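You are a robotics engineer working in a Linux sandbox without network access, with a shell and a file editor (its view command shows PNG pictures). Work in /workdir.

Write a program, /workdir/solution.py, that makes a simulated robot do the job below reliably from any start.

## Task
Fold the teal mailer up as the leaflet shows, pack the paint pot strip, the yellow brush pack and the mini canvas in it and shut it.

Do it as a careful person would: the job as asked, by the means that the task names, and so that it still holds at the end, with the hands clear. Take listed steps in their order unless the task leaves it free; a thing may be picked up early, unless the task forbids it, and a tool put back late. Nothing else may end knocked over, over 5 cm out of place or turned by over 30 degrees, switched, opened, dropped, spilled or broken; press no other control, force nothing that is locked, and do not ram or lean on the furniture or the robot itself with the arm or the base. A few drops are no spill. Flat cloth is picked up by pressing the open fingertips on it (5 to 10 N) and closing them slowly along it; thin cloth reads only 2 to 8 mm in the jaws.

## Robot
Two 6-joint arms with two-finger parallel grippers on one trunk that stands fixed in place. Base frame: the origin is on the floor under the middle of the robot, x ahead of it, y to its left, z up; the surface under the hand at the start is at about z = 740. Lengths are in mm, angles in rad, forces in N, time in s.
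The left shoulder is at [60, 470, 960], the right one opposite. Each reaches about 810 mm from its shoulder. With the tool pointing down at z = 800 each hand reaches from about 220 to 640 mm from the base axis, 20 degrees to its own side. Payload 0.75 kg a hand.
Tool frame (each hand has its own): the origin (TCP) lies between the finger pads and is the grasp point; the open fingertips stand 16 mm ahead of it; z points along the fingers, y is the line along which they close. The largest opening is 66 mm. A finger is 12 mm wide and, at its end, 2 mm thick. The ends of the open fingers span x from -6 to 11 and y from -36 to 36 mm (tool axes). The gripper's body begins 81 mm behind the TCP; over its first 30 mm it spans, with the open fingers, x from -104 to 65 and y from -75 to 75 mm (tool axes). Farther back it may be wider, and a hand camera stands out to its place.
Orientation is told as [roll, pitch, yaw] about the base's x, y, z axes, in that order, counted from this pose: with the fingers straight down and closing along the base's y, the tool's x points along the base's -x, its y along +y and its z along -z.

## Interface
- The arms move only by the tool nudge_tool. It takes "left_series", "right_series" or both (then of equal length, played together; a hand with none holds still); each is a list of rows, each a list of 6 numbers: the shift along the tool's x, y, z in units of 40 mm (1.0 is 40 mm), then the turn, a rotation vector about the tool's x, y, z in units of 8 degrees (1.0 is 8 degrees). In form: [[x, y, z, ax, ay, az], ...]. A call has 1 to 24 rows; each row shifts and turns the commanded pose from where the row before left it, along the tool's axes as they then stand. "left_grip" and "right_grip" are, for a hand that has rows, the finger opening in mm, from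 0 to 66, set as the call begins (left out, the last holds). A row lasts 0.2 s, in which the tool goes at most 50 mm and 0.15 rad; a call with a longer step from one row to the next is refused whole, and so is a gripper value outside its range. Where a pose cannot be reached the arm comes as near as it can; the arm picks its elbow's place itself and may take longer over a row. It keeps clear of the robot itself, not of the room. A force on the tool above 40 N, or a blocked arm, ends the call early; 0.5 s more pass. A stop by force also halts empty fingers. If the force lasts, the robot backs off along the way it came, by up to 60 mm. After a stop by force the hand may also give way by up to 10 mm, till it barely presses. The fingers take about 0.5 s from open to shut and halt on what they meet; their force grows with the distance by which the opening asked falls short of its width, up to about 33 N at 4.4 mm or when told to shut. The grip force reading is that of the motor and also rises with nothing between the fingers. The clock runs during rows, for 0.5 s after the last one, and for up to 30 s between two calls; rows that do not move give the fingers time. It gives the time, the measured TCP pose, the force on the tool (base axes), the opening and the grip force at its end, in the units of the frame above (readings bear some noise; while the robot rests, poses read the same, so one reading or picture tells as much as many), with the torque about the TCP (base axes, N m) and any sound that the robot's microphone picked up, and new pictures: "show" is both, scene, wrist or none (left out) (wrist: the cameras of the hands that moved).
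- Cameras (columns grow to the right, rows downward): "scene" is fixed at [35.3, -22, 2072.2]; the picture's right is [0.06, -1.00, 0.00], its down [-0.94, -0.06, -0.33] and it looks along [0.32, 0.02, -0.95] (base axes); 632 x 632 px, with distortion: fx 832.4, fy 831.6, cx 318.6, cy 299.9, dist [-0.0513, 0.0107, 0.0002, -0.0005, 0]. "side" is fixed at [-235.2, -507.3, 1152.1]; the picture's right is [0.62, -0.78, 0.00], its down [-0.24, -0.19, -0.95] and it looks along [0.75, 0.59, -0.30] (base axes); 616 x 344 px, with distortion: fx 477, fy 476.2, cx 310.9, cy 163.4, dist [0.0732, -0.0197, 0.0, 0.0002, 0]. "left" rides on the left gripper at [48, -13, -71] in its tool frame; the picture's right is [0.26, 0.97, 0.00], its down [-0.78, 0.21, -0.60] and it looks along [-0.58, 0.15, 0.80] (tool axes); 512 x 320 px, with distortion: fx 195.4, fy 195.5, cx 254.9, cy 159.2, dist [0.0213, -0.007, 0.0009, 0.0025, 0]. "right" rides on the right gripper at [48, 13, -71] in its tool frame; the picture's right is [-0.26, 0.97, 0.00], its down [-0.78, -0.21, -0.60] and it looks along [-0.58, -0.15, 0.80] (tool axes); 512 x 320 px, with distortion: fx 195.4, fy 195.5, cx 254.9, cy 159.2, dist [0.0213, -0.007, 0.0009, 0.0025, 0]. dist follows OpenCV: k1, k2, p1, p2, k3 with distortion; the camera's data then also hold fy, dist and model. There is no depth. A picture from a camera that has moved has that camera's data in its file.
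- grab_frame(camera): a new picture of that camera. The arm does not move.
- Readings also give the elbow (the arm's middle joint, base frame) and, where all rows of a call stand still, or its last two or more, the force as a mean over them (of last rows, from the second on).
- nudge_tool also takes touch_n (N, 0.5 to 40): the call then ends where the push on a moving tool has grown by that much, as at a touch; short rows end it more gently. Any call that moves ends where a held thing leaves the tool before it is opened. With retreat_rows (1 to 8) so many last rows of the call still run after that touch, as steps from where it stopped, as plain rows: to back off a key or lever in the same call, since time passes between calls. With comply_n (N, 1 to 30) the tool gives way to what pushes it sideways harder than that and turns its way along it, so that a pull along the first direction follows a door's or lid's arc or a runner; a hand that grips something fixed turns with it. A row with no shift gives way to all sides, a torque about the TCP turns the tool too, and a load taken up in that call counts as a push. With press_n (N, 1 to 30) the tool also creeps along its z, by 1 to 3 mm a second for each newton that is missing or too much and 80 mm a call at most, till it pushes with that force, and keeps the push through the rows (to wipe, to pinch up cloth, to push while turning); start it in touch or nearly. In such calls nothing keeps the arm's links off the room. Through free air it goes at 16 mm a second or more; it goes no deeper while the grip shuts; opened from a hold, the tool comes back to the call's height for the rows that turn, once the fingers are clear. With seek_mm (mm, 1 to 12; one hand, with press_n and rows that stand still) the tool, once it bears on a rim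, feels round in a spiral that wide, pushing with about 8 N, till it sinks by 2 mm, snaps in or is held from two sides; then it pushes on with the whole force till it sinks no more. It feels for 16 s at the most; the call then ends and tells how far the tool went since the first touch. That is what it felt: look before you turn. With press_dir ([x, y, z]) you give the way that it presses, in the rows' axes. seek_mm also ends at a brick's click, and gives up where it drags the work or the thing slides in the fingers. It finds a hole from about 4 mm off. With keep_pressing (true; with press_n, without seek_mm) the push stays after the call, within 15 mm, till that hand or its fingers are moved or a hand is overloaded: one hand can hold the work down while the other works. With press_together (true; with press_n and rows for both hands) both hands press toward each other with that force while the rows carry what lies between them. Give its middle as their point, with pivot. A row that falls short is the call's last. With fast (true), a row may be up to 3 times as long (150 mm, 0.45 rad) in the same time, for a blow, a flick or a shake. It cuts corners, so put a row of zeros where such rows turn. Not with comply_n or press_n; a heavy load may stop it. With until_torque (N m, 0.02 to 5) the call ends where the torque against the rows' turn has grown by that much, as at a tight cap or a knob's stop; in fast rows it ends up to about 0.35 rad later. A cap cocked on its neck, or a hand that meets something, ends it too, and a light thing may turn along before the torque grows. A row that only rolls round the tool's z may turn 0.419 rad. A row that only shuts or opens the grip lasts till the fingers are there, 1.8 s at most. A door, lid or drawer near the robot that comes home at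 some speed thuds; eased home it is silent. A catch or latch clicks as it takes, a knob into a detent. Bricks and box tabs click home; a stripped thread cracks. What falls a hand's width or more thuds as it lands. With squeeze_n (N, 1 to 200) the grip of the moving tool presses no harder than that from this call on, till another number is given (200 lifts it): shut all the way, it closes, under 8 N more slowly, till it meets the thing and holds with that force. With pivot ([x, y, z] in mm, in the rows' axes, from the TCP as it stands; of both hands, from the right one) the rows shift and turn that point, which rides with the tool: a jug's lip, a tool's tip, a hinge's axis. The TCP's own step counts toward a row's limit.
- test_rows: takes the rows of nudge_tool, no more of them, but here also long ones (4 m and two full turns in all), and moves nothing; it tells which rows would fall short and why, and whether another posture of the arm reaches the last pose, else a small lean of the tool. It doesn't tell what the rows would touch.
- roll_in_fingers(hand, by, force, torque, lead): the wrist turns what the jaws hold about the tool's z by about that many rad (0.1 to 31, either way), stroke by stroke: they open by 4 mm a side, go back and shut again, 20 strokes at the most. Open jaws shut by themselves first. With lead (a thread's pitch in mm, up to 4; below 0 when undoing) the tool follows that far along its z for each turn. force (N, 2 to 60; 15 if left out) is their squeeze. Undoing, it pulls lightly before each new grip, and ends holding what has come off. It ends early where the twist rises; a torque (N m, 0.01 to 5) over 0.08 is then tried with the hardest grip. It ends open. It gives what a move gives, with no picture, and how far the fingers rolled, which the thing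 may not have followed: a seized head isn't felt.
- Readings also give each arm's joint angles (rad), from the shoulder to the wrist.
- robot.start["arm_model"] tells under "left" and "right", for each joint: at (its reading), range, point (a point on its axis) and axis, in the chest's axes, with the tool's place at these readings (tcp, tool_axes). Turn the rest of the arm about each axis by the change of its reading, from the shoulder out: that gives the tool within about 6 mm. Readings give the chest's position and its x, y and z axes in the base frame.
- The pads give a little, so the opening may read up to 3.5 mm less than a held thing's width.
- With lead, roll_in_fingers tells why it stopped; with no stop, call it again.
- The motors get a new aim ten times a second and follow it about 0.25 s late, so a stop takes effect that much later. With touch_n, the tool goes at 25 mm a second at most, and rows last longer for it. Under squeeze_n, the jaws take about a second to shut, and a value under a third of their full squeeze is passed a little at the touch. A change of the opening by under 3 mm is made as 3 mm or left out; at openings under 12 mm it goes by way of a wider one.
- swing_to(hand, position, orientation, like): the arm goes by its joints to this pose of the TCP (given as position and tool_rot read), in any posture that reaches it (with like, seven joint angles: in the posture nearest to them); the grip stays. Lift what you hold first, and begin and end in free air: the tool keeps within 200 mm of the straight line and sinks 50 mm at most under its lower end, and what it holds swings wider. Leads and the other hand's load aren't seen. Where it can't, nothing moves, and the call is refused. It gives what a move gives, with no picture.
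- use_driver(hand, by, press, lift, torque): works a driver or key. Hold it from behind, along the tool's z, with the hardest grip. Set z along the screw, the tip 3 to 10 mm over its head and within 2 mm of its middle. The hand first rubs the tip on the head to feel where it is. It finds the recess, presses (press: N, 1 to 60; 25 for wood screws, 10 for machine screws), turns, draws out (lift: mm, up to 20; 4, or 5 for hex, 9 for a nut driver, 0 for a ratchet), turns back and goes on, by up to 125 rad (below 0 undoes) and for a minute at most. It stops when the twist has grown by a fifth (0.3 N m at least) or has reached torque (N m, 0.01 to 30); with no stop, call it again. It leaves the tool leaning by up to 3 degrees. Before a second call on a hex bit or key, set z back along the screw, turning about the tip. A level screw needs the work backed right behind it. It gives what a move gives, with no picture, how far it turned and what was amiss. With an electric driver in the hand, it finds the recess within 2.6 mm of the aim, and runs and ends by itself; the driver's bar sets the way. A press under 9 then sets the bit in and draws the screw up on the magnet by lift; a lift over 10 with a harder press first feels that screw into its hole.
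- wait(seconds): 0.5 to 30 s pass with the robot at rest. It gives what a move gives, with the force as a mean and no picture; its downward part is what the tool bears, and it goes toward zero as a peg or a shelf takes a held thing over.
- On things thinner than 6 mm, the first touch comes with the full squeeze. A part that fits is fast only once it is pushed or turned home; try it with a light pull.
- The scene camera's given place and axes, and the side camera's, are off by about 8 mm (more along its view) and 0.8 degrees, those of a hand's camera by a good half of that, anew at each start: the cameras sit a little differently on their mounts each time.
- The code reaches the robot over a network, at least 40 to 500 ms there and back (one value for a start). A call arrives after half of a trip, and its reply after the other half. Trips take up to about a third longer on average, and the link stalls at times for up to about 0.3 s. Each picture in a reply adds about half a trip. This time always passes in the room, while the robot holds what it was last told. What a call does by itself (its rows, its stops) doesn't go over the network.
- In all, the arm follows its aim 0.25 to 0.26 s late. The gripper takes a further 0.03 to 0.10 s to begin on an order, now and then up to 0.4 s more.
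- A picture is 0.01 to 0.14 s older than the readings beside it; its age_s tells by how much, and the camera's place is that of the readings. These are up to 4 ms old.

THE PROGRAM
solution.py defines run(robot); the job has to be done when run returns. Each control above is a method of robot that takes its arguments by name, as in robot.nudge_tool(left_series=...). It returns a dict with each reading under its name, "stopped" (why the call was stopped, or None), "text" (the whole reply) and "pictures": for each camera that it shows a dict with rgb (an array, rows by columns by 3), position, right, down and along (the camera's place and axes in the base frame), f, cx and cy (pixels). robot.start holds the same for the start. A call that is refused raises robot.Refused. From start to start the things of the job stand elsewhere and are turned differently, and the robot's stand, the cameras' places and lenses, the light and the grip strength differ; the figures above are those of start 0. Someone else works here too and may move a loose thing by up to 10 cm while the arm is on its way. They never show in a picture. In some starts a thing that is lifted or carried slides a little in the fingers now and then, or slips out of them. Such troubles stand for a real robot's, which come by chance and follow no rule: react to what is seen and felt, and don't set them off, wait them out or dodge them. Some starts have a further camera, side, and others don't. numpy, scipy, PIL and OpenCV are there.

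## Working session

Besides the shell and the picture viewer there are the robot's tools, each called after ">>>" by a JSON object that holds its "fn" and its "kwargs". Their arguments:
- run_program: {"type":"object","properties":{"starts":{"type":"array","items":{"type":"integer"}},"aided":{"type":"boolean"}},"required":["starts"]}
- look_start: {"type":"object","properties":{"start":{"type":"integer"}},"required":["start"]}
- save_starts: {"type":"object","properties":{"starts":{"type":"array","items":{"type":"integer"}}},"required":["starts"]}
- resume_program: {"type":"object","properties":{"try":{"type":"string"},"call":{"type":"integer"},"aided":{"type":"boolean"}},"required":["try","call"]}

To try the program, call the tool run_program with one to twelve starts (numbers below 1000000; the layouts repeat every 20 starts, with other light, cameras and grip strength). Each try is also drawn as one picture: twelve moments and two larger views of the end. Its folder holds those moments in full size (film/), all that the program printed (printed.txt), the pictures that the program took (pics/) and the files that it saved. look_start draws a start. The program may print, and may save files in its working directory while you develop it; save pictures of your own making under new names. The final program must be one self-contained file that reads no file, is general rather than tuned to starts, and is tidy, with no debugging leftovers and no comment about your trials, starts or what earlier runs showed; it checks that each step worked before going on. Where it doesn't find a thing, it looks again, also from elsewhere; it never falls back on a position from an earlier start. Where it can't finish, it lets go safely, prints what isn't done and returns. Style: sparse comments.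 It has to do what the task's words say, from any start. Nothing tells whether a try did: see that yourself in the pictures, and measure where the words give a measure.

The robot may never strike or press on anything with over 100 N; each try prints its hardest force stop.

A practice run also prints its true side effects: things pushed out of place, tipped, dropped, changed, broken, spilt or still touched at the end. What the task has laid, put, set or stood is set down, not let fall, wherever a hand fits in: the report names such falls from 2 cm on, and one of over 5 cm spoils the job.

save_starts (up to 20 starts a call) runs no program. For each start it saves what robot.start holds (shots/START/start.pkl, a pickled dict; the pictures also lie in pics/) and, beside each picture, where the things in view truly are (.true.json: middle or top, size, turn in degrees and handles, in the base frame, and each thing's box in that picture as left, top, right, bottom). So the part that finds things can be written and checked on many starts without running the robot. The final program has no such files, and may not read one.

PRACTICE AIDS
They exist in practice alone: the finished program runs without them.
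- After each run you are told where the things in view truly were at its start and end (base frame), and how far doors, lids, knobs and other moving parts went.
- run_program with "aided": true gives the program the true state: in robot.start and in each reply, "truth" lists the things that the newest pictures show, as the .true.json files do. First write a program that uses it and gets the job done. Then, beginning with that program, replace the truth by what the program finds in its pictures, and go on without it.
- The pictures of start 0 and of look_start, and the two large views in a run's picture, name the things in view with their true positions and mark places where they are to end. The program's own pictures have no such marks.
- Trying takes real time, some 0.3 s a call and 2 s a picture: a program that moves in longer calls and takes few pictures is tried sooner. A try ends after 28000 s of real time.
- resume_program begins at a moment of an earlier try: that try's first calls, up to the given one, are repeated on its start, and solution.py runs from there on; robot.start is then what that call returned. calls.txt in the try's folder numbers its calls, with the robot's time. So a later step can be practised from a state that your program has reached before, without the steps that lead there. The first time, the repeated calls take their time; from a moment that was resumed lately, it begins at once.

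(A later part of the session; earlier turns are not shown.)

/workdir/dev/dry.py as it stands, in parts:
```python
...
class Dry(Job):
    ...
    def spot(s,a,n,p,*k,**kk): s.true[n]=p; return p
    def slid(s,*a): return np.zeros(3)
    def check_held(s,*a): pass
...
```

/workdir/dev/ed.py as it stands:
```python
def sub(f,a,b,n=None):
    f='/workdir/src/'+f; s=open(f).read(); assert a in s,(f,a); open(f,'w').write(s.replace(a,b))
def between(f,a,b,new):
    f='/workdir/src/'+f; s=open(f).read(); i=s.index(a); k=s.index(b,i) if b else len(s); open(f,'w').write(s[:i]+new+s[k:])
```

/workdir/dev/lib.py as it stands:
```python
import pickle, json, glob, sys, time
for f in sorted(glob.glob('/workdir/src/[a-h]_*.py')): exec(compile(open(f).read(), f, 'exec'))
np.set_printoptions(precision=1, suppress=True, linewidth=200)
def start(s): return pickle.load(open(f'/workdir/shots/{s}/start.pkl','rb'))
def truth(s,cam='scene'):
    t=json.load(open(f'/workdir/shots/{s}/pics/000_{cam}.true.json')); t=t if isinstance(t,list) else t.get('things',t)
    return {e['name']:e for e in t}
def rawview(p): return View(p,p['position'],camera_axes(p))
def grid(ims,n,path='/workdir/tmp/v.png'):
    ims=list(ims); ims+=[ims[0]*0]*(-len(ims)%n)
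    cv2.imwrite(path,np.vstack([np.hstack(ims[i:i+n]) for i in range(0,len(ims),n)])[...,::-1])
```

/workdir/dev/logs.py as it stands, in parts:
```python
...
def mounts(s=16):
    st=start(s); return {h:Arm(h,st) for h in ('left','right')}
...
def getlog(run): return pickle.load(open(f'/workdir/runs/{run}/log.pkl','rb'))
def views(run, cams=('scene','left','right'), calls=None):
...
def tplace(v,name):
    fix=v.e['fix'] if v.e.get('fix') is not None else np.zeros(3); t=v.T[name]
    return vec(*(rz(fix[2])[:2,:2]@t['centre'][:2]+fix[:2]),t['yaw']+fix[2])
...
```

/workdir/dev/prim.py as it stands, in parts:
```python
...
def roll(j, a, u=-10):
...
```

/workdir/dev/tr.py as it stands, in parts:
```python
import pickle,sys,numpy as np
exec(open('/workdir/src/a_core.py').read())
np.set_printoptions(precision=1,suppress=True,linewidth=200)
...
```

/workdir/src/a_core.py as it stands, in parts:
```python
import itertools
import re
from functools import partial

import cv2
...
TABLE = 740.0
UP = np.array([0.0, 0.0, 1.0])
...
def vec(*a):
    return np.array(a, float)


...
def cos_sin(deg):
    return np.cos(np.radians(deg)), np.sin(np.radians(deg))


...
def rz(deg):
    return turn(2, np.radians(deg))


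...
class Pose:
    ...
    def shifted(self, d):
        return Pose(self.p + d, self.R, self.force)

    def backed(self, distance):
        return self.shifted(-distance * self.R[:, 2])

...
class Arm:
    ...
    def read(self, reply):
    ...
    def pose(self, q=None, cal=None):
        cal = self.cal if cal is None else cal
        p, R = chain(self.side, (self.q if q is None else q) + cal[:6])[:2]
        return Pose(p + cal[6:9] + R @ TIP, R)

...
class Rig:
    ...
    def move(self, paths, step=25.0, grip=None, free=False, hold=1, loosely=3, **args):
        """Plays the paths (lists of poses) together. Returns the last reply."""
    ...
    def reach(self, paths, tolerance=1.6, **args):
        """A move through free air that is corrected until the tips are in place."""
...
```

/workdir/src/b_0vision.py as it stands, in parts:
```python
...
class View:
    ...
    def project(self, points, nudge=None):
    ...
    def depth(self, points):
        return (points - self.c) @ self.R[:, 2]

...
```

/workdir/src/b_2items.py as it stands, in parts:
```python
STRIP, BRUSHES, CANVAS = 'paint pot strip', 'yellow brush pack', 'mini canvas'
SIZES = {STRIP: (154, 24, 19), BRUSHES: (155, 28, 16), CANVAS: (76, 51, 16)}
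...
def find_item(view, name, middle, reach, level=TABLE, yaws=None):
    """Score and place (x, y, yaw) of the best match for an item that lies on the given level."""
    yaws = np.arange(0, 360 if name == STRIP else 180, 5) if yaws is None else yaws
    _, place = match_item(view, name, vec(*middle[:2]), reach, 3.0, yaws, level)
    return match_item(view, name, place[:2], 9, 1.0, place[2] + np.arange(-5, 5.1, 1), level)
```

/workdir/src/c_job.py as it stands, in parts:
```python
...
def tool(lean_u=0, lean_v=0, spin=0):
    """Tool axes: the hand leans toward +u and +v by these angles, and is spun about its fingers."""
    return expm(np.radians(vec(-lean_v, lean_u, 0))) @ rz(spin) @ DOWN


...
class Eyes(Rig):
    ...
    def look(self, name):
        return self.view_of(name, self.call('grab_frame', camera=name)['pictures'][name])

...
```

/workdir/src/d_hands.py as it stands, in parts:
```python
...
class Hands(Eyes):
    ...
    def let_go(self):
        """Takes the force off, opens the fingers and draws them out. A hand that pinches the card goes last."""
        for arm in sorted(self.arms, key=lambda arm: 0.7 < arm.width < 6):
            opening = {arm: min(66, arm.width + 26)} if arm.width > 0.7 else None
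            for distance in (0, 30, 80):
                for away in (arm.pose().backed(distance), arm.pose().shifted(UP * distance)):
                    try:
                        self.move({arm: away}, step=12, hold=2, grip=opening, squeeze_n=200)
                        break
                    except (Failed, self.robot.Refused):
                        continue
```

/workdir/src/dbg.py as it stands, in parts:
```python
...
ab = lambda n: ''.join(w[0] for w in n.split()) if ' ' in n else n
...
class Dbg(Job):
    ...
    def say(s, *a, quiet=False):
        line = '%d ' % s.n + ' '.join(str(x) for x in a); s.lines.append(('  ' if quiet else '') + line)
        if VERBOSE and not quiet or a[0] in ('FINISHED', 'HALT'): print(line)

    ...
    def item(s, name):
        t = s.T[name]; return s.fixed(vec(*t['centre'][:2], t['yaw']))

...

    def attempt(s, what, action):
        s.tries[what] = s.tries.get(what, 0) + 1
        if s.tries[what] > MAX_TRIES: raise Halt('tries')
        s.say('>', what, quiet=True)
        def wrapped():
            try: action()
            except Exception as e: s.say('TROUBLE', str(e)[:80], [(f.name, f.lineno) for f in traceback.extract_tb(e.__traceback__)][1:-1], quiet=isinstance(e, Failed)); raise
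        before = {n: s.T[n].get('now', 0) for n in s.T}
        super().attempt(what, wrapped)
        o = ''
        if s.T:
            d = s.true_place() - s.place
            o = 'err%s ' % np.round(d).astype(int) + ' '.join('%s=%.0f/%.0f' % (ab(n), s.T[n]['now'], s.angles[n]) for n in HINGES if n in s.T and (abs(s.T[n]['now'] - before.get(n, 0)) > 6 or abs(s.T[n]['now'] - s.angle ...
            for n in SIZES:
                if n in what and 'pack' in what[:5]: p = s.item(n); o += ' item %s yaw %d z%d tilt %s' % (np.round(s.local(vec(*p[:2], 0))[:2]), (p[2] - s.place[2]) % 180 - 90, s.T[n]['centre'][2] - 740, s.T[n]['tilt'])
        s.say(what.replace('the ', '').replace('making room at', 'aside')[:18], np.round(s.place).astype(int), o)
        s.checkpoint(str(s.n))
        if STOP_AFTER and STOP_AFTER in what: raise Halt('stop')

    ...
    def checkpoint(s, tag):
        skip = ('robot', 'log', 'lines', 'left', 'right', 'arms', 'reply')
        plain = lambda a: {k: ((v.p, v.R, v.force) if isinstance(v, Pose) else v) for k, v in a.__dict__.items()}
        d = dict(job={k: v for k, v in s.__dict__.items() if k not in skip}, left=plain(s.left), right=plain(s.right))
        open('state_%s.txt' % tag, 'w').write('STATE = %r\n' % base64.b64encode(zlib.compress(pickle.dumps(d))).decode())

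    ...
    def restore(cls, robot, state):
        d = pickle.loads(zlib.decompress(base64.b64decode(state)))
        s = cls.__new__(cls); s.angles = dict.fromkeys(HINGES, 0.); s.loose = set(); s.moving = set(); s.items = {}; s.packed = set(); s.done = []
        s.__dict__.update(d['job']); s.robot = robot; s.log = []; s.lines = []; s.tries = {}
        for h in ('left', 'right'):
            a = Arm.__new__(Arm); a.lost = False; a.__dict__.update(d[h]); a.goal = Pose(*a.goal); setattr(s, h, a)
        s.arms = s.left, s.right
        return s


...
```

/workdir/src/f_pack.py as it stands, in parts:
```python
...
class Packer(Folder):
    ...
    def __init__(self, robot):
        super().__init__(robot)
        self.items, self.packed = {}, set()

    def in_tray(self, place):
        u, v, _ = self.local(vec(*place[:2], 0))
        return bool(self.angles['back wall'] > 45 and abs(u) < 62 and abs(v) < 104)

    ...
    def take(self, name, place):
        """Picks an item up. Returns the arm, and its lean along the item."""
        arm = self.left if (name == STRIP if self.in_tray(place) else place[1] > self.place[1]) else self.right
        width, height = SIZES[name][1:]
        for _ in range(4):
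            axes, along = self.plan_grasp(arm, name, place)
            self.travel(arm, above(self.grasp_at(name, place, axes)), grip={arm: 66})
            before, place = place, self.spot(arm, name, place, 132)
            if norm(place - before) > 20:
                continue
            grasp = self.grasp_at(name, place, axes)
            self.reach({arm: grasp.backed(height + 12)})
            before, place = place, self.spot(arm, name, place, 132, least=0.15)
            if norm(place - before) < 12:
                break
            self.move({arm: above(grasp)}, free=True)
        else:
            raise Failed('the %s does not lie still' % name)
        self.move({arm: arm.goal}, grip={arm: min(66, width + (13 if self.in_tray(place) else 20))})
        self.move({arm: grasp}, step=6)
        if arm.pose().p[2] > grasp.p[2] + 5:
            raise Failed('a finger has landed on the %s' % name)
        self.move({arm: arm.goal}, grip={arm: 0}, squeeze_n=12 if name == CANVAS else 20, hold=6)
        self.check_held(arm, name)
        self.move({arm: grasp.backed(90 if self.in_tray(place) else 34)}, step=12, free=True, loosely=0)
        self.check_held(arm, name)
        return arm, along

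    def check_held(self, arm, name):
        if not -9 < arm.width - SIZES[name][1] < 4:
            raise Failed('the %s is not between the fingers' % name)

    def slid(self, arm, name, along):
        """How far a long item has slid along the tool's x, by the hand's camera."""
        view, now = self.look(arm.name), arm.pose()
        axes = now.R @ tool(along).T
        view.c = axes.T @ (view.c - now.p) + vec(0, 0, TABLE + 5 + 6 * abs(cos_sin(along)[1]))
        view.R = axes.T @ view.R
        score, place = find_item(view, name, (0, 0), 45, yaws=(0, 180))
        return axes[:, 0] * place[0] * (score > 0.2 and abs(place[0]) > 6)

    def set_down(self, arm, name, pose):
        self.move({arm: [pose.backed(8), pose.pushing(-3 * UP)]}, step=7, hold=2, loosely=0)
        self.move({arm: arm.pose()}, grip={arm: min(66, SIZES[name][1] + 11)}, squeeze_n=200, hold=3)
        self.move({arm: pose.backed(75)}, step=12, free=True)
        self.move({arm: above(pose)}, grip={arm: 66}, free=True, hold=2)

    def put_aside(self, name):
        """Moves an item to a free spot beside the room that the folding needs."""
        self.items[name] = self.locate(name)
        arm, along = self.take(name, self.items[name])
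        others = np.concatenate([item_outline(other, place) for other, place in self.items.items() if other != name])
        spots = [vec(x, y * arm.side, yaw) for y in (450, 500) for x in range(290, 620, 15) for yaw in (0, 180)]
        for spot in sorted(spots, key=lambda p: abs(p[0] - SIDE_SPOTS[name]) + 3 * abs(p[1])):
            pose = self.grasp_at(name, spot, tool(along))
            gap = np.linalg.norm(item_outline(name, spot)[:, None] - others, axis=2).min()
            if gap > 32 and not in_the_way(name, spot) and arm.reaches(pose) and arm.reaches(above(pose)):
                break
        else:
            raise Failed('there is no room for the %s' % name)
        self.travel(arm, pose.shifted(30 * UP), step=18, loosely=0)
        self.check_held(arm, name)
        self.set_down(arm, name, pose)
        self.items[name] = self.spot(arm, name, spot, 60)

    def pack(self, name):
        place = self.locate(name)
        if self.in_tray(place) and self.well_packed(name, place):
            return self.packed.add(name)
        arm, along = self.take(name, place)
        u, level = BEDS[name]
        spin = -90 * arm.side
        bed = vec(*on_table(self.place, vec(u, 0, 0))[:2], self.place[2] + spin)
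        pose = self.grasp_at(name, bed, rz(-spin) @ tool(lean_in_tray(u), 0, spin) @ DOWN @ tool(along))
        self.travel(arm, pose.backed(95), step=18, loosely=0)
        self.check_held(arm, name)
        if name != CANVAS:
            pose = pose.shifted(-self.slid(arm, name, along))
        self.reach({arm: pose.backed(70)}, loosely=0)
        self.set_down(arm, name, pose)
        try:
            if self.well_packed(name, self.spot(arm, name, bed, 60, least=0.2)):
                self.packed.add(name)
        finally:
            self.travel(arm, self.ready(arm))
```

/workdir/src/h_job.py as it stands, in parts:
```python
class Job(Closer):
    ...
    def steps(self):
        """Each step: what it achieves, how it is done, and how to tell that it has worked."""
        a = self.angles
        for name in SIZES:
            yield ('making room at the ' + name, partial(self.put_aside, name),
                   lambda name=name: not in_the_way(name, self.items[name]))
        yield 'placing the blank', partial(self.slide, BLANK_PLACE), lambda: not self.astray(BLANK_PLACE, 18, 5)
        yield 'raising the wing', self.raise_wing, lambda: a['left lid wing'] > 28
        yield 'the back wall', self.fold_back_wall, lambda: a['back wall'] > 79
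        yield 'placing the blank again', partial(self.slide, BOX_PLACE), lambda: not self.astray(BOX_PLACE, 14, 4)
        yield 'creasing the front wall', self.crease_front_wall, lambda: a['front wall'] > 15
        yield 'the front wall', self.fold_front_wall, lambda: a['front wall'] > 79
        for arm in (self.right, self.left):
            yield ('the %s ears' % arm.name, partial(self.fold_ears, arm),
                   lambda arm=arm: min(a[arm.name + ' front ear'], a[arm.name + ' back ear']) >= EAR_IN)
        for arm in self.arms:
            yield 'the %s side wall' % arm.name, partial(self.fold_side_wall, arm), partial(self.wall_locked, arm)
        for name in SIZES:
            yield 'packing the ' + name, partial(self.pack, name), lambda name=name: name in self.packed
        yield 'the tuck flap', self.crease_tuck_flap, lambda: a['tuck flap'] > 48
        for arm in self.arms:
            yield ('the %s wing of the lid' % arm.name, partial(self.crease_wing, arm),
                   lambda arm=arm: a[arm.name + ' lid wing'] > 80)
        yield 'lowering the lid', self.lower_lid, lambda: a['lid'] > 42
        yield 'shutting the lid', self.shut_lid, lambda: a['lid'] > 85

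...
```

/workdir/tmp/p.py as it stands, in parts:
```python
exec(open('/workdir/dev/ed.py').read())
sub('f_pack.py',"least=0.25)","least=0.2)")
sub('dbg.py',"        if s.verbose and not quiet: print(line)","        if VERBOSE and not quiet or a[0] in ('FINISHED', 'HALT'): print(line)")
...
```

```bash
cd /workdir && cat src/b_2items.py; grep -E "pack|take|set_down|spot|slid|locate" runs/070_start1/lines.txt | awk '$1>395 && $1<445' | sed 's/  */ /g' | cut -c1-120
```

```text
STRIP, BRUSHES, CANVAS = 'paint pot strip', 'yellow brush pack', 'mini canvas'
SIZES = {STRIP: (154, 24, 19), BRUSHES: (155, 28, 16), CANVAS: (76, 51, 16)}
SURE = {STRIP: 0.4, BRUSHES: 0.35, CANVAS: 0.5}


def ramp(x, low, high):
    return np.clip((x - low) / (high - low), 0, 1)


def colour_maps(view, middle, half, res, z):
    """How white, yellow, red, blue or bare each spot on the level z looks, judged against the table around it."""
    features = colour_features(np.nan_to_num(view.from_above(view.rgb, middle, half, res, z)))
    overall, green_over_blue = view.table, features[..., 0] + features[..., 1]
    bare = np.float32(np.all(np.abs(features - overall) < (0.28, 0.14, 0.6), 2))[..., None]
    small = cv2.resize(np.dstack([features * bare, bare]), None, fx=res / 15, fy=res / 15, interpolation=cv2.INTER_AREA)
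    small = cv2.resize(cv2.GaussianBlur(small, (0, 0), 4), bare.shape[:2])
    warm, green, light = (features - (small[..., :3] + 0.01 * overall) / (small[..., 3:] + 0.01)).transpose(2, 0, 1)
    lit, dim = ramp(light, -1.1, -0.7), ramp(light, -1.7, -1.3)
    teal = ramp(np.minimum(green - 0.3, green_over_blue + 0.2), 0, 0.2)
    maps = {'white': lit * ramp(-warm, 0.1, 0.25) * ramp(warm, -1.0, -0.7) * (1 - teal),
            'yellow': lit * ramp(warm + 0.3 * np.minimum(light + 0.2, 0), 0.2, 0.5) * ramp(green, -0.45, -0.3),
            'red': dim * ramp(-green, 0.25, 0.5), 'blue': dim * ramp(-green_over_blue, 0, 0.15) * ramp(-warm, 0.6, 0.9)}
    maps['bare'] = np.maximum(teal, lit * (1 - ramp(np.abs(warm), 0.1, 0.25)))
    maps['coloured'] = 1 + 2 * np.max([teal, 1 - dim, ramp(warm + 0.35 * np.minimum(light, 0), 0.05, 0.3)], 0)
    maps['x edge'], maps['y edge'] = sharp_edges(view, middle, half, res, z)
    return {name: np.float32(m) for name, m in maps.items()}


def sharp_edges(view, middle, half, res, z):
    """The gradient of the blue channel, scaled to about 1 on the crest of any sharp edge."""
    blue = view.from_above(np.log(view.rgb[..., 2] + 10), middle, half, res, z)
    blur = max(res * 0.7, view.mm_per_pixel(middle) * 0.5)
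    fine = cv2.GaussianBlur(blue, (0, 0), blur / res)
    rise = np.nan_to_num(np.gradient(fine)) * (blur + view.mm_per_pixel(middle)) / res
    crest = cv2.dilate(np.hypot(*rise), np.ones((int(4 / res) * 2 + 1,) * 2))
    return rise / np.maximum(crest, 0.06)


def item_pattern(name, yaw, res, side, packed):
    """Weights for the colour maps. The item's flank, which shows as a band toward side, counts for nothing."""
    length, width, _ = SIZES[name]
    n = int((length / 2 + 22) / res)
    x, y = np.mgrid[-n:n + 1, -n:n + 1] * res
    c, s = cos_sin(yaw)

    def beyond(shift):
        u, v = (x - shift[0]) * c + (y - shift[1]) * s, (y - shift[1]) * c - (x - shift[0]) * s
        if name == STRIP:
            return np.hypot(np.minimum(np.abs(u % 26 - 13), 13) + np.maximum(np.abs(u) - 78, 0), v) - 12
        return np.maximum(np.abs(u) - length / 2, np.abs(v) - width / 2)

    within = lambda d: ramp(-d, -res / 2, res / 2)
    top, whole = beyond((0, 0)), np.min([beyond(side * k) for k in (0, 0.5, 1)], 0)
    inside, around = within(top), within(whole - 7) - within(whole)
    if name == CANVAS:
        rim, core = np.gradient(inside), within(top + 3)
        rim /= np.hypot(*rim).sum() / 2
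        return {'x edge': rim[0], 'y edge': rim[1], 'coloured': packed * 0.25 * around / around.sum() - core / core.sum()}
    if name == STRIP:
        pot = lambda u: within(np.hypot(x - u * c, y - u * s) - 7)
        pattern = {'white': inside - sum(pot(u) for u in (-39, -13, 13, 39, 65)) - around, 'bare': -inside / 2,
                   'yellow': 1.5 * pot(-39), 'red': 3 * pot(-13), 'blue': 3 * pot(13)}
    else:
        pattern = {'yellow': inside - around, 'bare': around / 4 - inside}
    total = sum(np.maximum(p, 0).sum() for p in pattern.values())
    return {colour: p / total for colour, p in pattern.items()}


def match_item(view, name, middle, reach, res, yaws, level):
    length, _, height = SIZES[name]
    n = int(reach / res)
    maps = colour_maps(view, middle, (n + int((length / 2 + 22) / res)) * res, res, level + height)
    side = (view.c[:2] - middle[:2]) * height / (view.c[2] - level)
    best = -9, None
    for yaw in yaws:
        match = sum(cv2.matchTemplate(maps[colour], np.float32(weights), cv2.TM_CCORR)
                    for colour, weights in item_pattern(name, yaw, res, side, level > TABLE).items())
        i, j = np.unravel_index(match.argmax(), match.shape)
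        if match[i, j] > best[0]:
            best = match[i, j], vec(middle[0] + (i - n) * res, middle[1] + (j - n) * res, yaw)
    return best


def find_item(view, name, middle, reach, level=TABLE, yaws=None):
    """Score and place (x, y, yaw) of the best match for an item that lies on the given level."""
    yaws = np.arange(0, 360 if name == STRIP else 180, 5) if yaws is None else yaws
    _, place = match_item(view, name, vec(*middle[:2]), reach, 3.0, yaws, level)
    return match_item(view, name, place[:2], 9, 1.0, place[2] + np.arange(-5, 5.1, 1), level)
 396 pack/travel L [-67 302 171] e[-1 1 1] F[ 4 -2 -1] w66.0 | box [0 0 0] t0 z0 llw=2
401 packing paint pot [417 13 1] err[0 0 0] item [26. 0.] yaw 0 z12 tilt 0
 401 > packing the yellow brush pack
 403 locate/locate L [-112 368 261] e[-1 -1 1] F[ 0 0 -2] w66.0 | R [-121 -393 261] e[ 1 -2 1] F[ 0 -1 -3] w65.7 | box [
406 locate ybp [ 487. -441. 5.] err [ 8. -12.] 5 5
 407 take/travel R [ 36 -457 92] e[ 2 0 -1] F[-4 0 0] w65.7 | box [0 0 0] t0 z0 llw=2
 408 spot ybp [ 496. -451. 0.] err [-1. -2.] 0
 409 pack/take R [ 74 -466 32] e[ 1 -1 -1] F[-5 0 1] w65.7 | box [0 0 0] t0 z0 llw=2
 410 pack/take R [ 75 -466 34] e[ 2 -1 1] F[ 1 0 -2] w65.7 | box [0 0 0] t0 z0 llw=2
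 411 pack/take R [ 73 -465 32] e[ 0 -1 -1] F[ 4 0 -2] w65.7 | box [0 0 0] t0 z0 llw=2
 412 spot ybp [ 497. -451. 0.] err [-2. -2.] 0
 413 pack/take R [ 72 -466 33] e[-1 -1 0] F[ 0 0 -2] w47.9 | box [0 0 0] t0 z0 llw=2
 414 pack/take R [ 73 -465 5] e[ 0 -1 0] F[1 0 1] w47.9 | box [0 0 0] t0 z0 llw=2
 415 pack/take R [ 72 -465 3] e[-1 -1 -2] F[-1 0 1] w26.7 | box [0 0 0] t0 z0 llw=2
 416 pack/take R [ 72 -466 37] e[-1 -1 -2] F[ 0 0 -2] w26.7 | box [0 0 0] t0 z0 llw=2
 417 pack/travel R [ -25 -182 104] e[-1 1 1] F[-2 -3 1] w26.7 | box [0 0 0] t0 z0 
 418 pack/travel R [-27 -1 106] e[-3 -1 3] F[-6 -8 0] w26.7 | box [0 0 0] t0 z0 
 419 pack/travel R [-27 -1 106] e[-3 -1 2] F[-4 -6 -2] w26.7 | box [0 0 0] t0 z0 
 420 pack/travel R [-27 0 106] e[-3 0 2] F[-4 -5 -1] w26.7 | box [0 0 0] t0 z0 
 421 pack/travel R [-26 -1 105] e[-2 -1 1] F[-5 -7 1] w26.7 | box [0 0 0] t0 z0 
 423 attempt/pack R [-22 -10 78] e[-2 -3 -1] F[0 0 2] w26.7 | box [0 0 0] t0 z0 
 424 attempt/pack R [-22 -9 79] e[-2 -2 0] F[-5 -6 0] w26.7 | box [0 0 0] t0 z0 
 425 attempt/pack R [-22 -9 79] e[-1 -2 0] F[-4 -6 0] w26.7 | box [0 0 0] t0 z0 
 426 attempt/pack R [-22 -9 77] e[-1 -2 -2] F[-6 -8 0] w26.7 | box [0 0 0] t0 z0 
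 427 pack/set_down R [-13 -10 5] e[-1 -3 -4] F[-4 -5 3] w26.7 | box [0 0 0] t0 z0 
 428 pack/set_down R [-14 -13 5] e[ 0 -3 0] F[ 5 7 -1] w38.6 | box [-3 -1 -1] t0 z0 
 429 pack/set_down R [-22 -7 86] e[-1 0 2] F[ 1 0 -2] w38.6 | box [-3 -1 -1] t0 z0 
 430 pack/set_down R [-22 -40 94] e[ 0 -3 -2] F[ 5 7 -1] w65.7 | box [-3 -1 -1] t0 z0 
 431 spot ybp [401. 3. 90.] err [-3. -0.] 0
 432 pack/travel R [ -71 -296 171] e[3 3 1] F[-2 0 -1] w65.7 | box [-3 -1 -1] t0 z0 llw=2
 433 pack/travel R [ -74 -297 171] e[0 2 1] F[3 1 0] w65.7 | box [-3 -1 -1] t0 z0 llw=2
438 packing yellow bru [413 12 0] err[1 1 0] item [-12. -12.] yaw 0 z11 tilt 0
 438 > packing the yellow brush pack
 439 locate ybp [401. 0. 90.] err [-1. 0.] 0 1
 440 take/travel R [-24 -42 97] e[-1 0 1] F[-4 -6 0] w65.7 | box [1 1 0] t0 z0 
 441 spot ybp [401. 1. 90.] err [-2. 0.] 0
 442 pack/take R [-13 -12 40] e[ 3 -1 2] F[-4 -7 2] w65.7 | box [0 1 0] t0 z0 
 443 pack/take R [-13 -10 38] e[2 1 1] F[-3 -4 1] w65.7 | box [-1 1 0] t0 z0 
 444 pack/take R [-15 -12 34] e[ 0 -1 -3] F[4 3 3] w65.3 | box [-4 0 0] t0 z1 
```

```bash
cd /workdir && cat > tmp/t10.py <<'E'
exec(open('/workdir/dev/logs.py').read())
ims=[]
for run in sorted(r.split('/')[-1] for r in glob.glob('/workdir/runs/06[02]*')+glob.glob('/workdir/runs/070*')):
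    try: log=getlog(run)
    except Exception: continue
    ns={e['n'] for e in log if e['name']=='grab_frame' and e['where'][-1]=='slid'}
    for v in views(run,calls=ns):
        arm=mounts(0)[v.cam]; arm.cal=v.e[v.cam]['cal']; arm.q=v.e[v.cam]['q']; now=arm.pose()
        name=min((STRIP,BRUSHES),key=lambda n:-v.T[n]['centre'][2])
        t=tplace(v,name); p=vec(*t[:2],v.T[name]['centre'][2])
        raw=v.raw.copy()
        along=0
        axes=now.R@tool(along).T
        v.c=axes.T@(v.c-now.p)+vec(0,0,TABLE+5); v.R=axes.T@v.R
        sc,pl=find_item(v,name,(0,0),45,yaws=(0,180))
        print(run,v.n,v.cam,name[:5],'true',np.round(axes.T@(p-now.p),1),'seen',np.round(pl),round(sc,2),'R',np.round(axes[:,0],2).tolist())
        if '070_start1' == run or '070_start8'==run:
            L,W,H=SIZES[name]; c=np.array([(a*L/2,b*W/2,0) for a,b in ((1,1),(1,-1),(-1,-1),(-1,1))])@rz(pl[2]).T+vec(*pl[:2],TABLE+H)
            pts=np.concatenate([np.linspace(a,b,30) for a,b in zip(c,np.roll(c,-1,0))]); pts=pts[v.depth(pts)>20]
            for x in v.project(pts): cv2.circle(raw,tuple(np.int32(x).tolist()),1,(255,0,255),-1)
            ims.append(raw)
grid(ims[:4],2)
E
python3 tmp/t10.py
```

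```text
060_start16 378 left paint true [-0.7 -1.6  5.4] seen [  0.   0. 178.] 0.48 R [-0.05, -1.0, -0.0]
060_start16 412 right yello true [-1.   0.5  3.5] seen [ 0. -1.  0.] 0.38 R [0.06, 1.0, -0.0]
062_start19 410 left paint true [-1.9 -0.1  7.9] seen [3. 1. 0.] 0.17 R [-0.05, -1.0, 0.0]
062_start19 446 right yello true [-1.3 -2.5  6.9] seen [ 4. -1.  0.] 0.34 R [0.04, 1.0, 0.0]
062_start2 365 left paint true [ 2.5 -0.7  1.5] seen [ 1. -1. -1.] 0.46 R [0.01, -1.0, -0.0]
062_start2 401 right yello true [1.2 2.9 0.7] seen [-1.  1.  0.] 0.41 R [-0.02, 1.0, -0.0]
062_start5 399 left paint true [-2.6  0.6  5.5] seen [ 1.  0. -1.] 0.34 R [0.03, -1.0, -0.0]
062_start5 431 right yello true [-3.5 -0.1  3.9] seen [-1. -1.  0.] 0.51 R [-0.03, 1.0, -0.0]
070_start1 388 left paint true [ 0.1 -1.   4.7] seen [  2.   0. 179.] 0.38 R [0.02, -1.0, 0.0]
070_start1 422 right yello true [-3.2 -2.   7.3] seen [ 7. -2.  0.] 0.49 R [-0.01, 1.0, -0.0]
070_start1 454 right yello true [-4.5 -0.6  0.4] seen [-7. -1.  0.] 0.41 R [-0.0, 1.0, -0.0]
070_start16 395 left paint true [-1.7 -1.8  4.7] seen [ -2.   0. 179.] 0.48 R [-0.0, -1.0, -0.0]
070_start16 424 right yello true [-1.5  0.4  3.2] seen [-1. -1.  0.] 0.39 R [0.0, 1.0, -0.0]
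070_start6 388 left paint true [ 1.9 -0.4  3.5] seen [ 2.  0. -1.] 0.38 R [-0.04, -1.0, -0.0]
070_start6 420 right yello true [-2.5  0.9  5.1] seen [ 7. -1. -1.] 0.47 R [0.03, 1.0, 0.0]
070_start8 419 left paint true [0.5 1.8 9.1] seen [  5.   1. 180.] 0.45 R [0.0, -1.0, -0.0]
070_start8 457 right yello true [0.8 1.  5.3] seen [10. -1.  0.] 0.4 R [-0.01, 1.0, -0.01]
```

View /workdir/tmp/v.png

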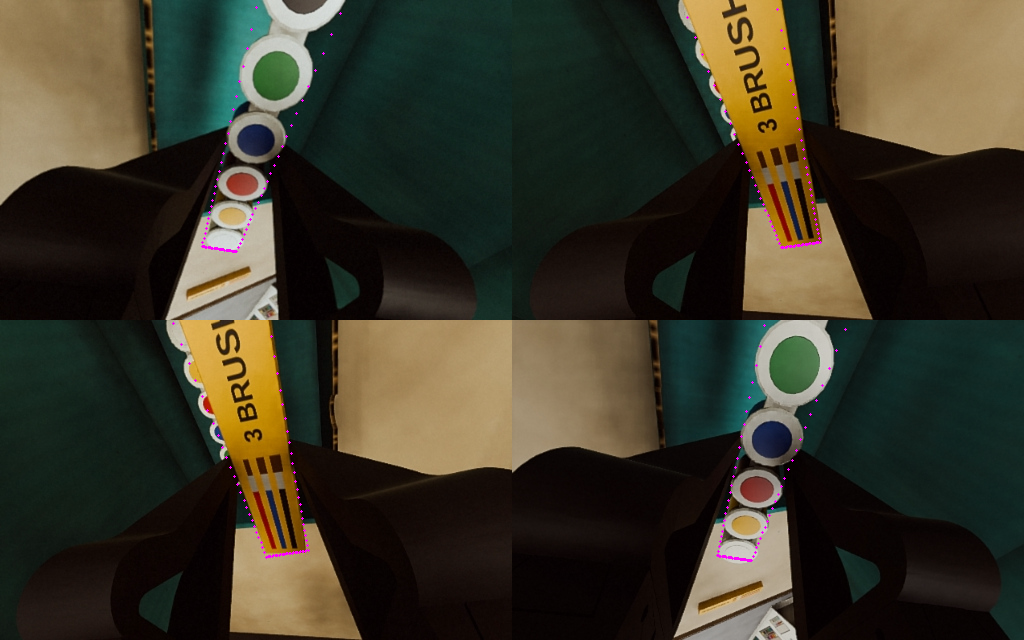

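```bash
cd /workdir && python3 - <<'E'
exec(open('dev/ed.py').read())
f='f_pack.py'
sub(f,"self.items, self.packed = {}, set()","self.items, self.packed, self.carrier = {}, set(), None")
sub(f,'''        """Picks an item up. Returns the arm, and its lean along the item."""''','''        """Picks an item up. Returns the arm, its lean along the item, and how the item sits in the fingers."""''')
sub(f,'''            self.reach({arm: grasp.backed(height + 12)})
''','''            self.reach({arm: grasp.backed(height + 12)}, grip={arm: min(66, width + 22 if self.in_tray(place) else 66)})
''')
sub(f,'''        self.check_held(arm, name)
        self.move({arm: grasp.backed(90 if self.in_tray(place) else 34)}, step=12, free=True, loosely=0)
        self.check_held(arm, name)
        return arm, along
''','''        self.check_held(arm, name)
        seat, self.carrier = self.seat_in_fingers(arm, name, along), arm
        self.move({arm: grasp.backed(90 if self.in_tray(place) else 34)}, step=12, free=True, loosely=0)
        self.check_held(arm, name)
        return arm, along, seat
''')
between(f,'    def slid(self, arm, name, along):','    def set_down(','''    def seat_in_fingers(self, arm, name, along):
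        """Where along the tool's x the hand's camera sees a long item, or nan."""
        if name == CANVAS:
            return np.nan
        view, now = self.look(arm.name), arm.pose()
        axes = now.R @ tool(along).T
        view.c = axes.T @ (view.c - now.p) + vec(0, 0, TABLE + 5 + 6 * abs(cos_sin(along)[1]))
        view.R = axes.T @ view.R
        score, place = find_item(view, name, (0, 0), 45, yaws=(0, 180))
        return place[0] if score > 0.2 else np.nan

    def let_go(self):
        """What is still carried is first lowered till it stands."""
        arm, self.carrier = self.carrier, None
        with suppress(Failed, self.robot.Refused):
            while arm and arm.width > 12 and TABLE + 7 < arm.pose().p[2] < arm.goal.p[2] + 4:
                self.move({arm: arm.goal.shifted(-6 * UP)}, step=6)
        super().let_go()

''')
sub(f,'''squeeze_n=200, hold=3)
        self.move({arm: pose.backed(75)}''','''squeeze_n=200, hold=3)
        self.carrier = None
        self.move({arm: pose.backed(75)}''')
sub(f,"arm, along = self.take(name, self.items[name])","arm, along, _ = self.take(name, self.items[name])")
sub(f,"arm, along = self.take(name, place)","arm, along, seat = self.take(name, place)")
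sub(f,'''        if name != CANVAS:
            pose = pose.shifted(-self.slid(arm, name, along))
''','''        slid = self.seat_in_fingers(arm, name, along) - seat
        if abs(slid) > 4:
            pose = pose.shifted(-slid * (pose.R @ tool(along).T)[:, 0])
''')
sub('a_core.py',"import re\n","import re\nfrom contextlib import suppress\n")
sub('d_hands.py','''                    try:
                        self.move({arm: away}, step=12, hold=2, grip=opening, squeeze_n=200)
                        break
                    except (Failed, self.robot.Refused):
                        continue
''','''                    with suppress(Failed, self.robot.Refused):
                        self.move({arm: away}, step=12, hold=2, grip=opening, squeeze_n=200)
                        break
''')
sub('h_job.py',"a['lid'] > 85","a['lid'] > 83")
sub('dbg.py',"s.moving = set(); s.items","s.moving = set(); s.carrier = None; s.items")
sub('dbg.py',"    def attempt(s, what, action):","""    def seat_in_fingers(s, arm, name, along):
        x = super().seat_in_fingers(arm, name, along); o = ''
        if name in s.T:
            now = arm.pose(); o = 'true %s tilt %s' % (np.round((now.R @ tool(along).T).T @ (vec(*s.item(name)[:2], s.T[name]['centre'][2]) - now.p)), s.T[name]['tilt'])
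        s.say('seat', ab(name), np.round(x), o, quiet=True); return x

    def attempt(s, what, action):""")
sub('dbg.py',"skip = ('robot',","skip = ('carrier', 'robot',")
E
sed -i 's/    def slid(s,\*a): return np.zeros(3)/    def seat_in_fingers(s,*a): return 0/' dev/dry.py
awk '($1>=79 && $1<=89) || ($1>=185 && $1<=200)' runs/070_start8/lines.txt | sed 's/  */ /g' | cut -c1-170
```

```text
 79 attempt/raise_wing L [180 131 12] e[0 0 0] F[0 0 2] w35.8 | box [2 1 0] t0 z1 
 80 attempt/raise_wing L [178 131 4] e[-2 1 0] F[-6 5 9] w36.0 | box [2 1 0] t0 z1 
 81 attempt/raise_wing L [179 125 4] e[-1 1 0] F[-6 10 7] w36.9 | R [165 -50 7] e[0 0 0] F[ 1 -3 11] w0.0 | box [2 1 0] t0 z1 
 82 attempt/raise_wing L [180 125 4] e[0 1 0] F[-2 8 15] w36.5 | R [165 -50 7] e[0 0 0] F[ 2 -2 9] w0.0 | box [2 1 0] t0 z1 
 83 raise_wing/sweep L [182 123 14] e[ 3 0 -3] F[ 6 3 -3] w36.7 | R [165 -51 7] e[ 0 -1 0] F[ 3 -2 11] w0.0 | box [ 3 3 -1] t0 z1 llw=11
 84 raise_wing/sweep L [166 93 32] e[-13 -23 -1] F[-3 2 1] w35.8 | R [165 -51 7] e[ 0 -1 0] F[ 1 -3 11] w0.0 | box [ 3 3 -1] t0 z1 
 85 raise_wing/sweep L [171 96 36] e[-8 -8 -8] F[-6 5 1] w35.8 | R [165 -51 7] e[ 0 -1 0] F[ 1 0 20] w0.0 | box [ 3 3 -1] t0 z1 
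 86 raise_wing/sweep L [176 85 44] e[-3 0 -9] F[-7 5 1] w35.8 | R [165 -51 7] e[ 0 -1 0] F[-2 -2 22] w0.0 | box [ 3 3 -1] t0 z1 
 88 attempt/raise_wing L [180 130 59] e[ 0 -1 -2] F[ 6 -5 -2] w35.8 | R [165 -51 7] e[ 0 -1 0] F[ 1 1 21] w0.0 | box [ 3 3 -1] t0 z1 
 89 attempt/raise_wing L [179 131 99] e[-1 0 -2] F[ 0 -1 -2] w35.8 | box [ 3 3 -1] t0 z1 
 185 crease_front_wall/take_wing L [ 66 151 106] e[ 0 1 -2] F[ 2 -1 1] w43.7 | box [1 1 0] t0 z0 bw=87 lbe=-44 llw=4
 186 crease_front_wall/take_wing L [ 66 151 106] e[-1 1 -2] F[-2 1 1] w43.7 | box [1 1 0] t0 z0 bw=87 lbe=-44 llw=4
 187 crease_front_wall/take_wing L [ 68 114 109] e[0 0 1] F[-4 2 3] w43.7 | box [1 1 0] t0 z0 bw=87 lbe=-44 llw=4
 188 take_wing/pinch L [ 68 113 109] e[ 1 -1 1] F[-2 1 2] w1.8 | box [1 0 0] t0 z1 bw=86 lbe=-44 llw=2
 189 crease_front_wall/press R [-76 -25 69] e[-1 0 -1] F[-1 -4 3] w0.0 | box [1 0 0] t0 z1 bw=86 lbe=-44 llw=2
 190 crease_front_wall/press R [-76 -26 13] e[-1 -1 -1] F[ 0 -4 2] w0.0 | box [1 0 0] t0 z1 bw=86 lbe=-44 llw=2
 191 crease_front_wall/press R [-76 -25 14] e[-1 0 0] F[-2 -5 2] w0.0 | box [1 0 0] t0 z1 bw=86 lbe=-44 llw=2
 192 crease_front_wall/press R [-77 -26 6] e[-2 -1 3] F[-3 -5 13] w0.0 | box [2 0 0] t0 z1 bw=87 lbe=-44 llw=2
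 193 crease_front_wall/press R [-77 -26 6] e[0 0 0] F[ 1 2 23] w0.0 | box [ 2 0 -1] t0 z1 bw=87 lbe=-44 llw=2
 194 crease_front_wall/sweep L [ 42 113 130] e[ 0 -1 -2] F[ 6 -2 -5] w1.8 | R [-77 -26 6] e[0 0 0] F[ 0 3 12] w0.0 | box [0 1 0] t11 z12 bw=90 fw=11 lbe=-44 llw=2
 195 crease_front_wall/sweep L [ -2 115 154] e[ 0 1 -4] F[ 6 -2 -6] w1.8 | R [-77 -25 7] e[-1 1 1] F[-2 1 13] w0.0 | box [-7 1 0] t28 z30 bw=90 fw=28 lbe=-44 llw=2
 196 crease_front_wall/sweep L [-68 112 166] e[-3 -2 -2] F[ 4 -2 0] w1.8 | R [-78 -26 6] e[-1 0 0] F[-2 1 13] w0.0 | box [-5 1 0] t25 z26 bw=110 fw=24 lbe=-44
 198 ease/sweep L [ 7 112 156] e[-1 -2 3] F[-4 2 5] w2.0 | R [-78 -26 6] e[-1 0 0] F[ 2 3 21] w0.0 | box [1 1 0] t0 z0 bw=108 lbe=-44
 199 crease_front_wall/unpress R [-81 -31 14] e[ 1 -1 -2] F[ 2 3 -4] w0.0 | box [2 1 0] t0 z0 bw=107 fw=7 lbe=-44
 200 crease_front_wall/unpress R [-82 -31 55] e[ 0 -1 -1] F[ 0 0 -3] w0.0 | box [2 1 0] t0 z0 bw=107 fw=7 lbe=-44
```

```bash
cd /workdir && dev/mk - - "MAX_TRIES=5" && python3 dev/dry.py "[0,9]" | tail -3
```

```text
  68 fold_back_wall 1134 take_wing 1120   left J5min 63 jump 1 elbow 67 J46 165
  73 fold_back_wall 1142 sweep 1007   left J5min 52 jump 8 elbow 67 J46 165
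done 9 401 [] {'pps': array([455., 450.,   0.]), 'ybp': array([ 500., -450.,    0.]), 'mc': array([ 320., -450.,    0.])}
```

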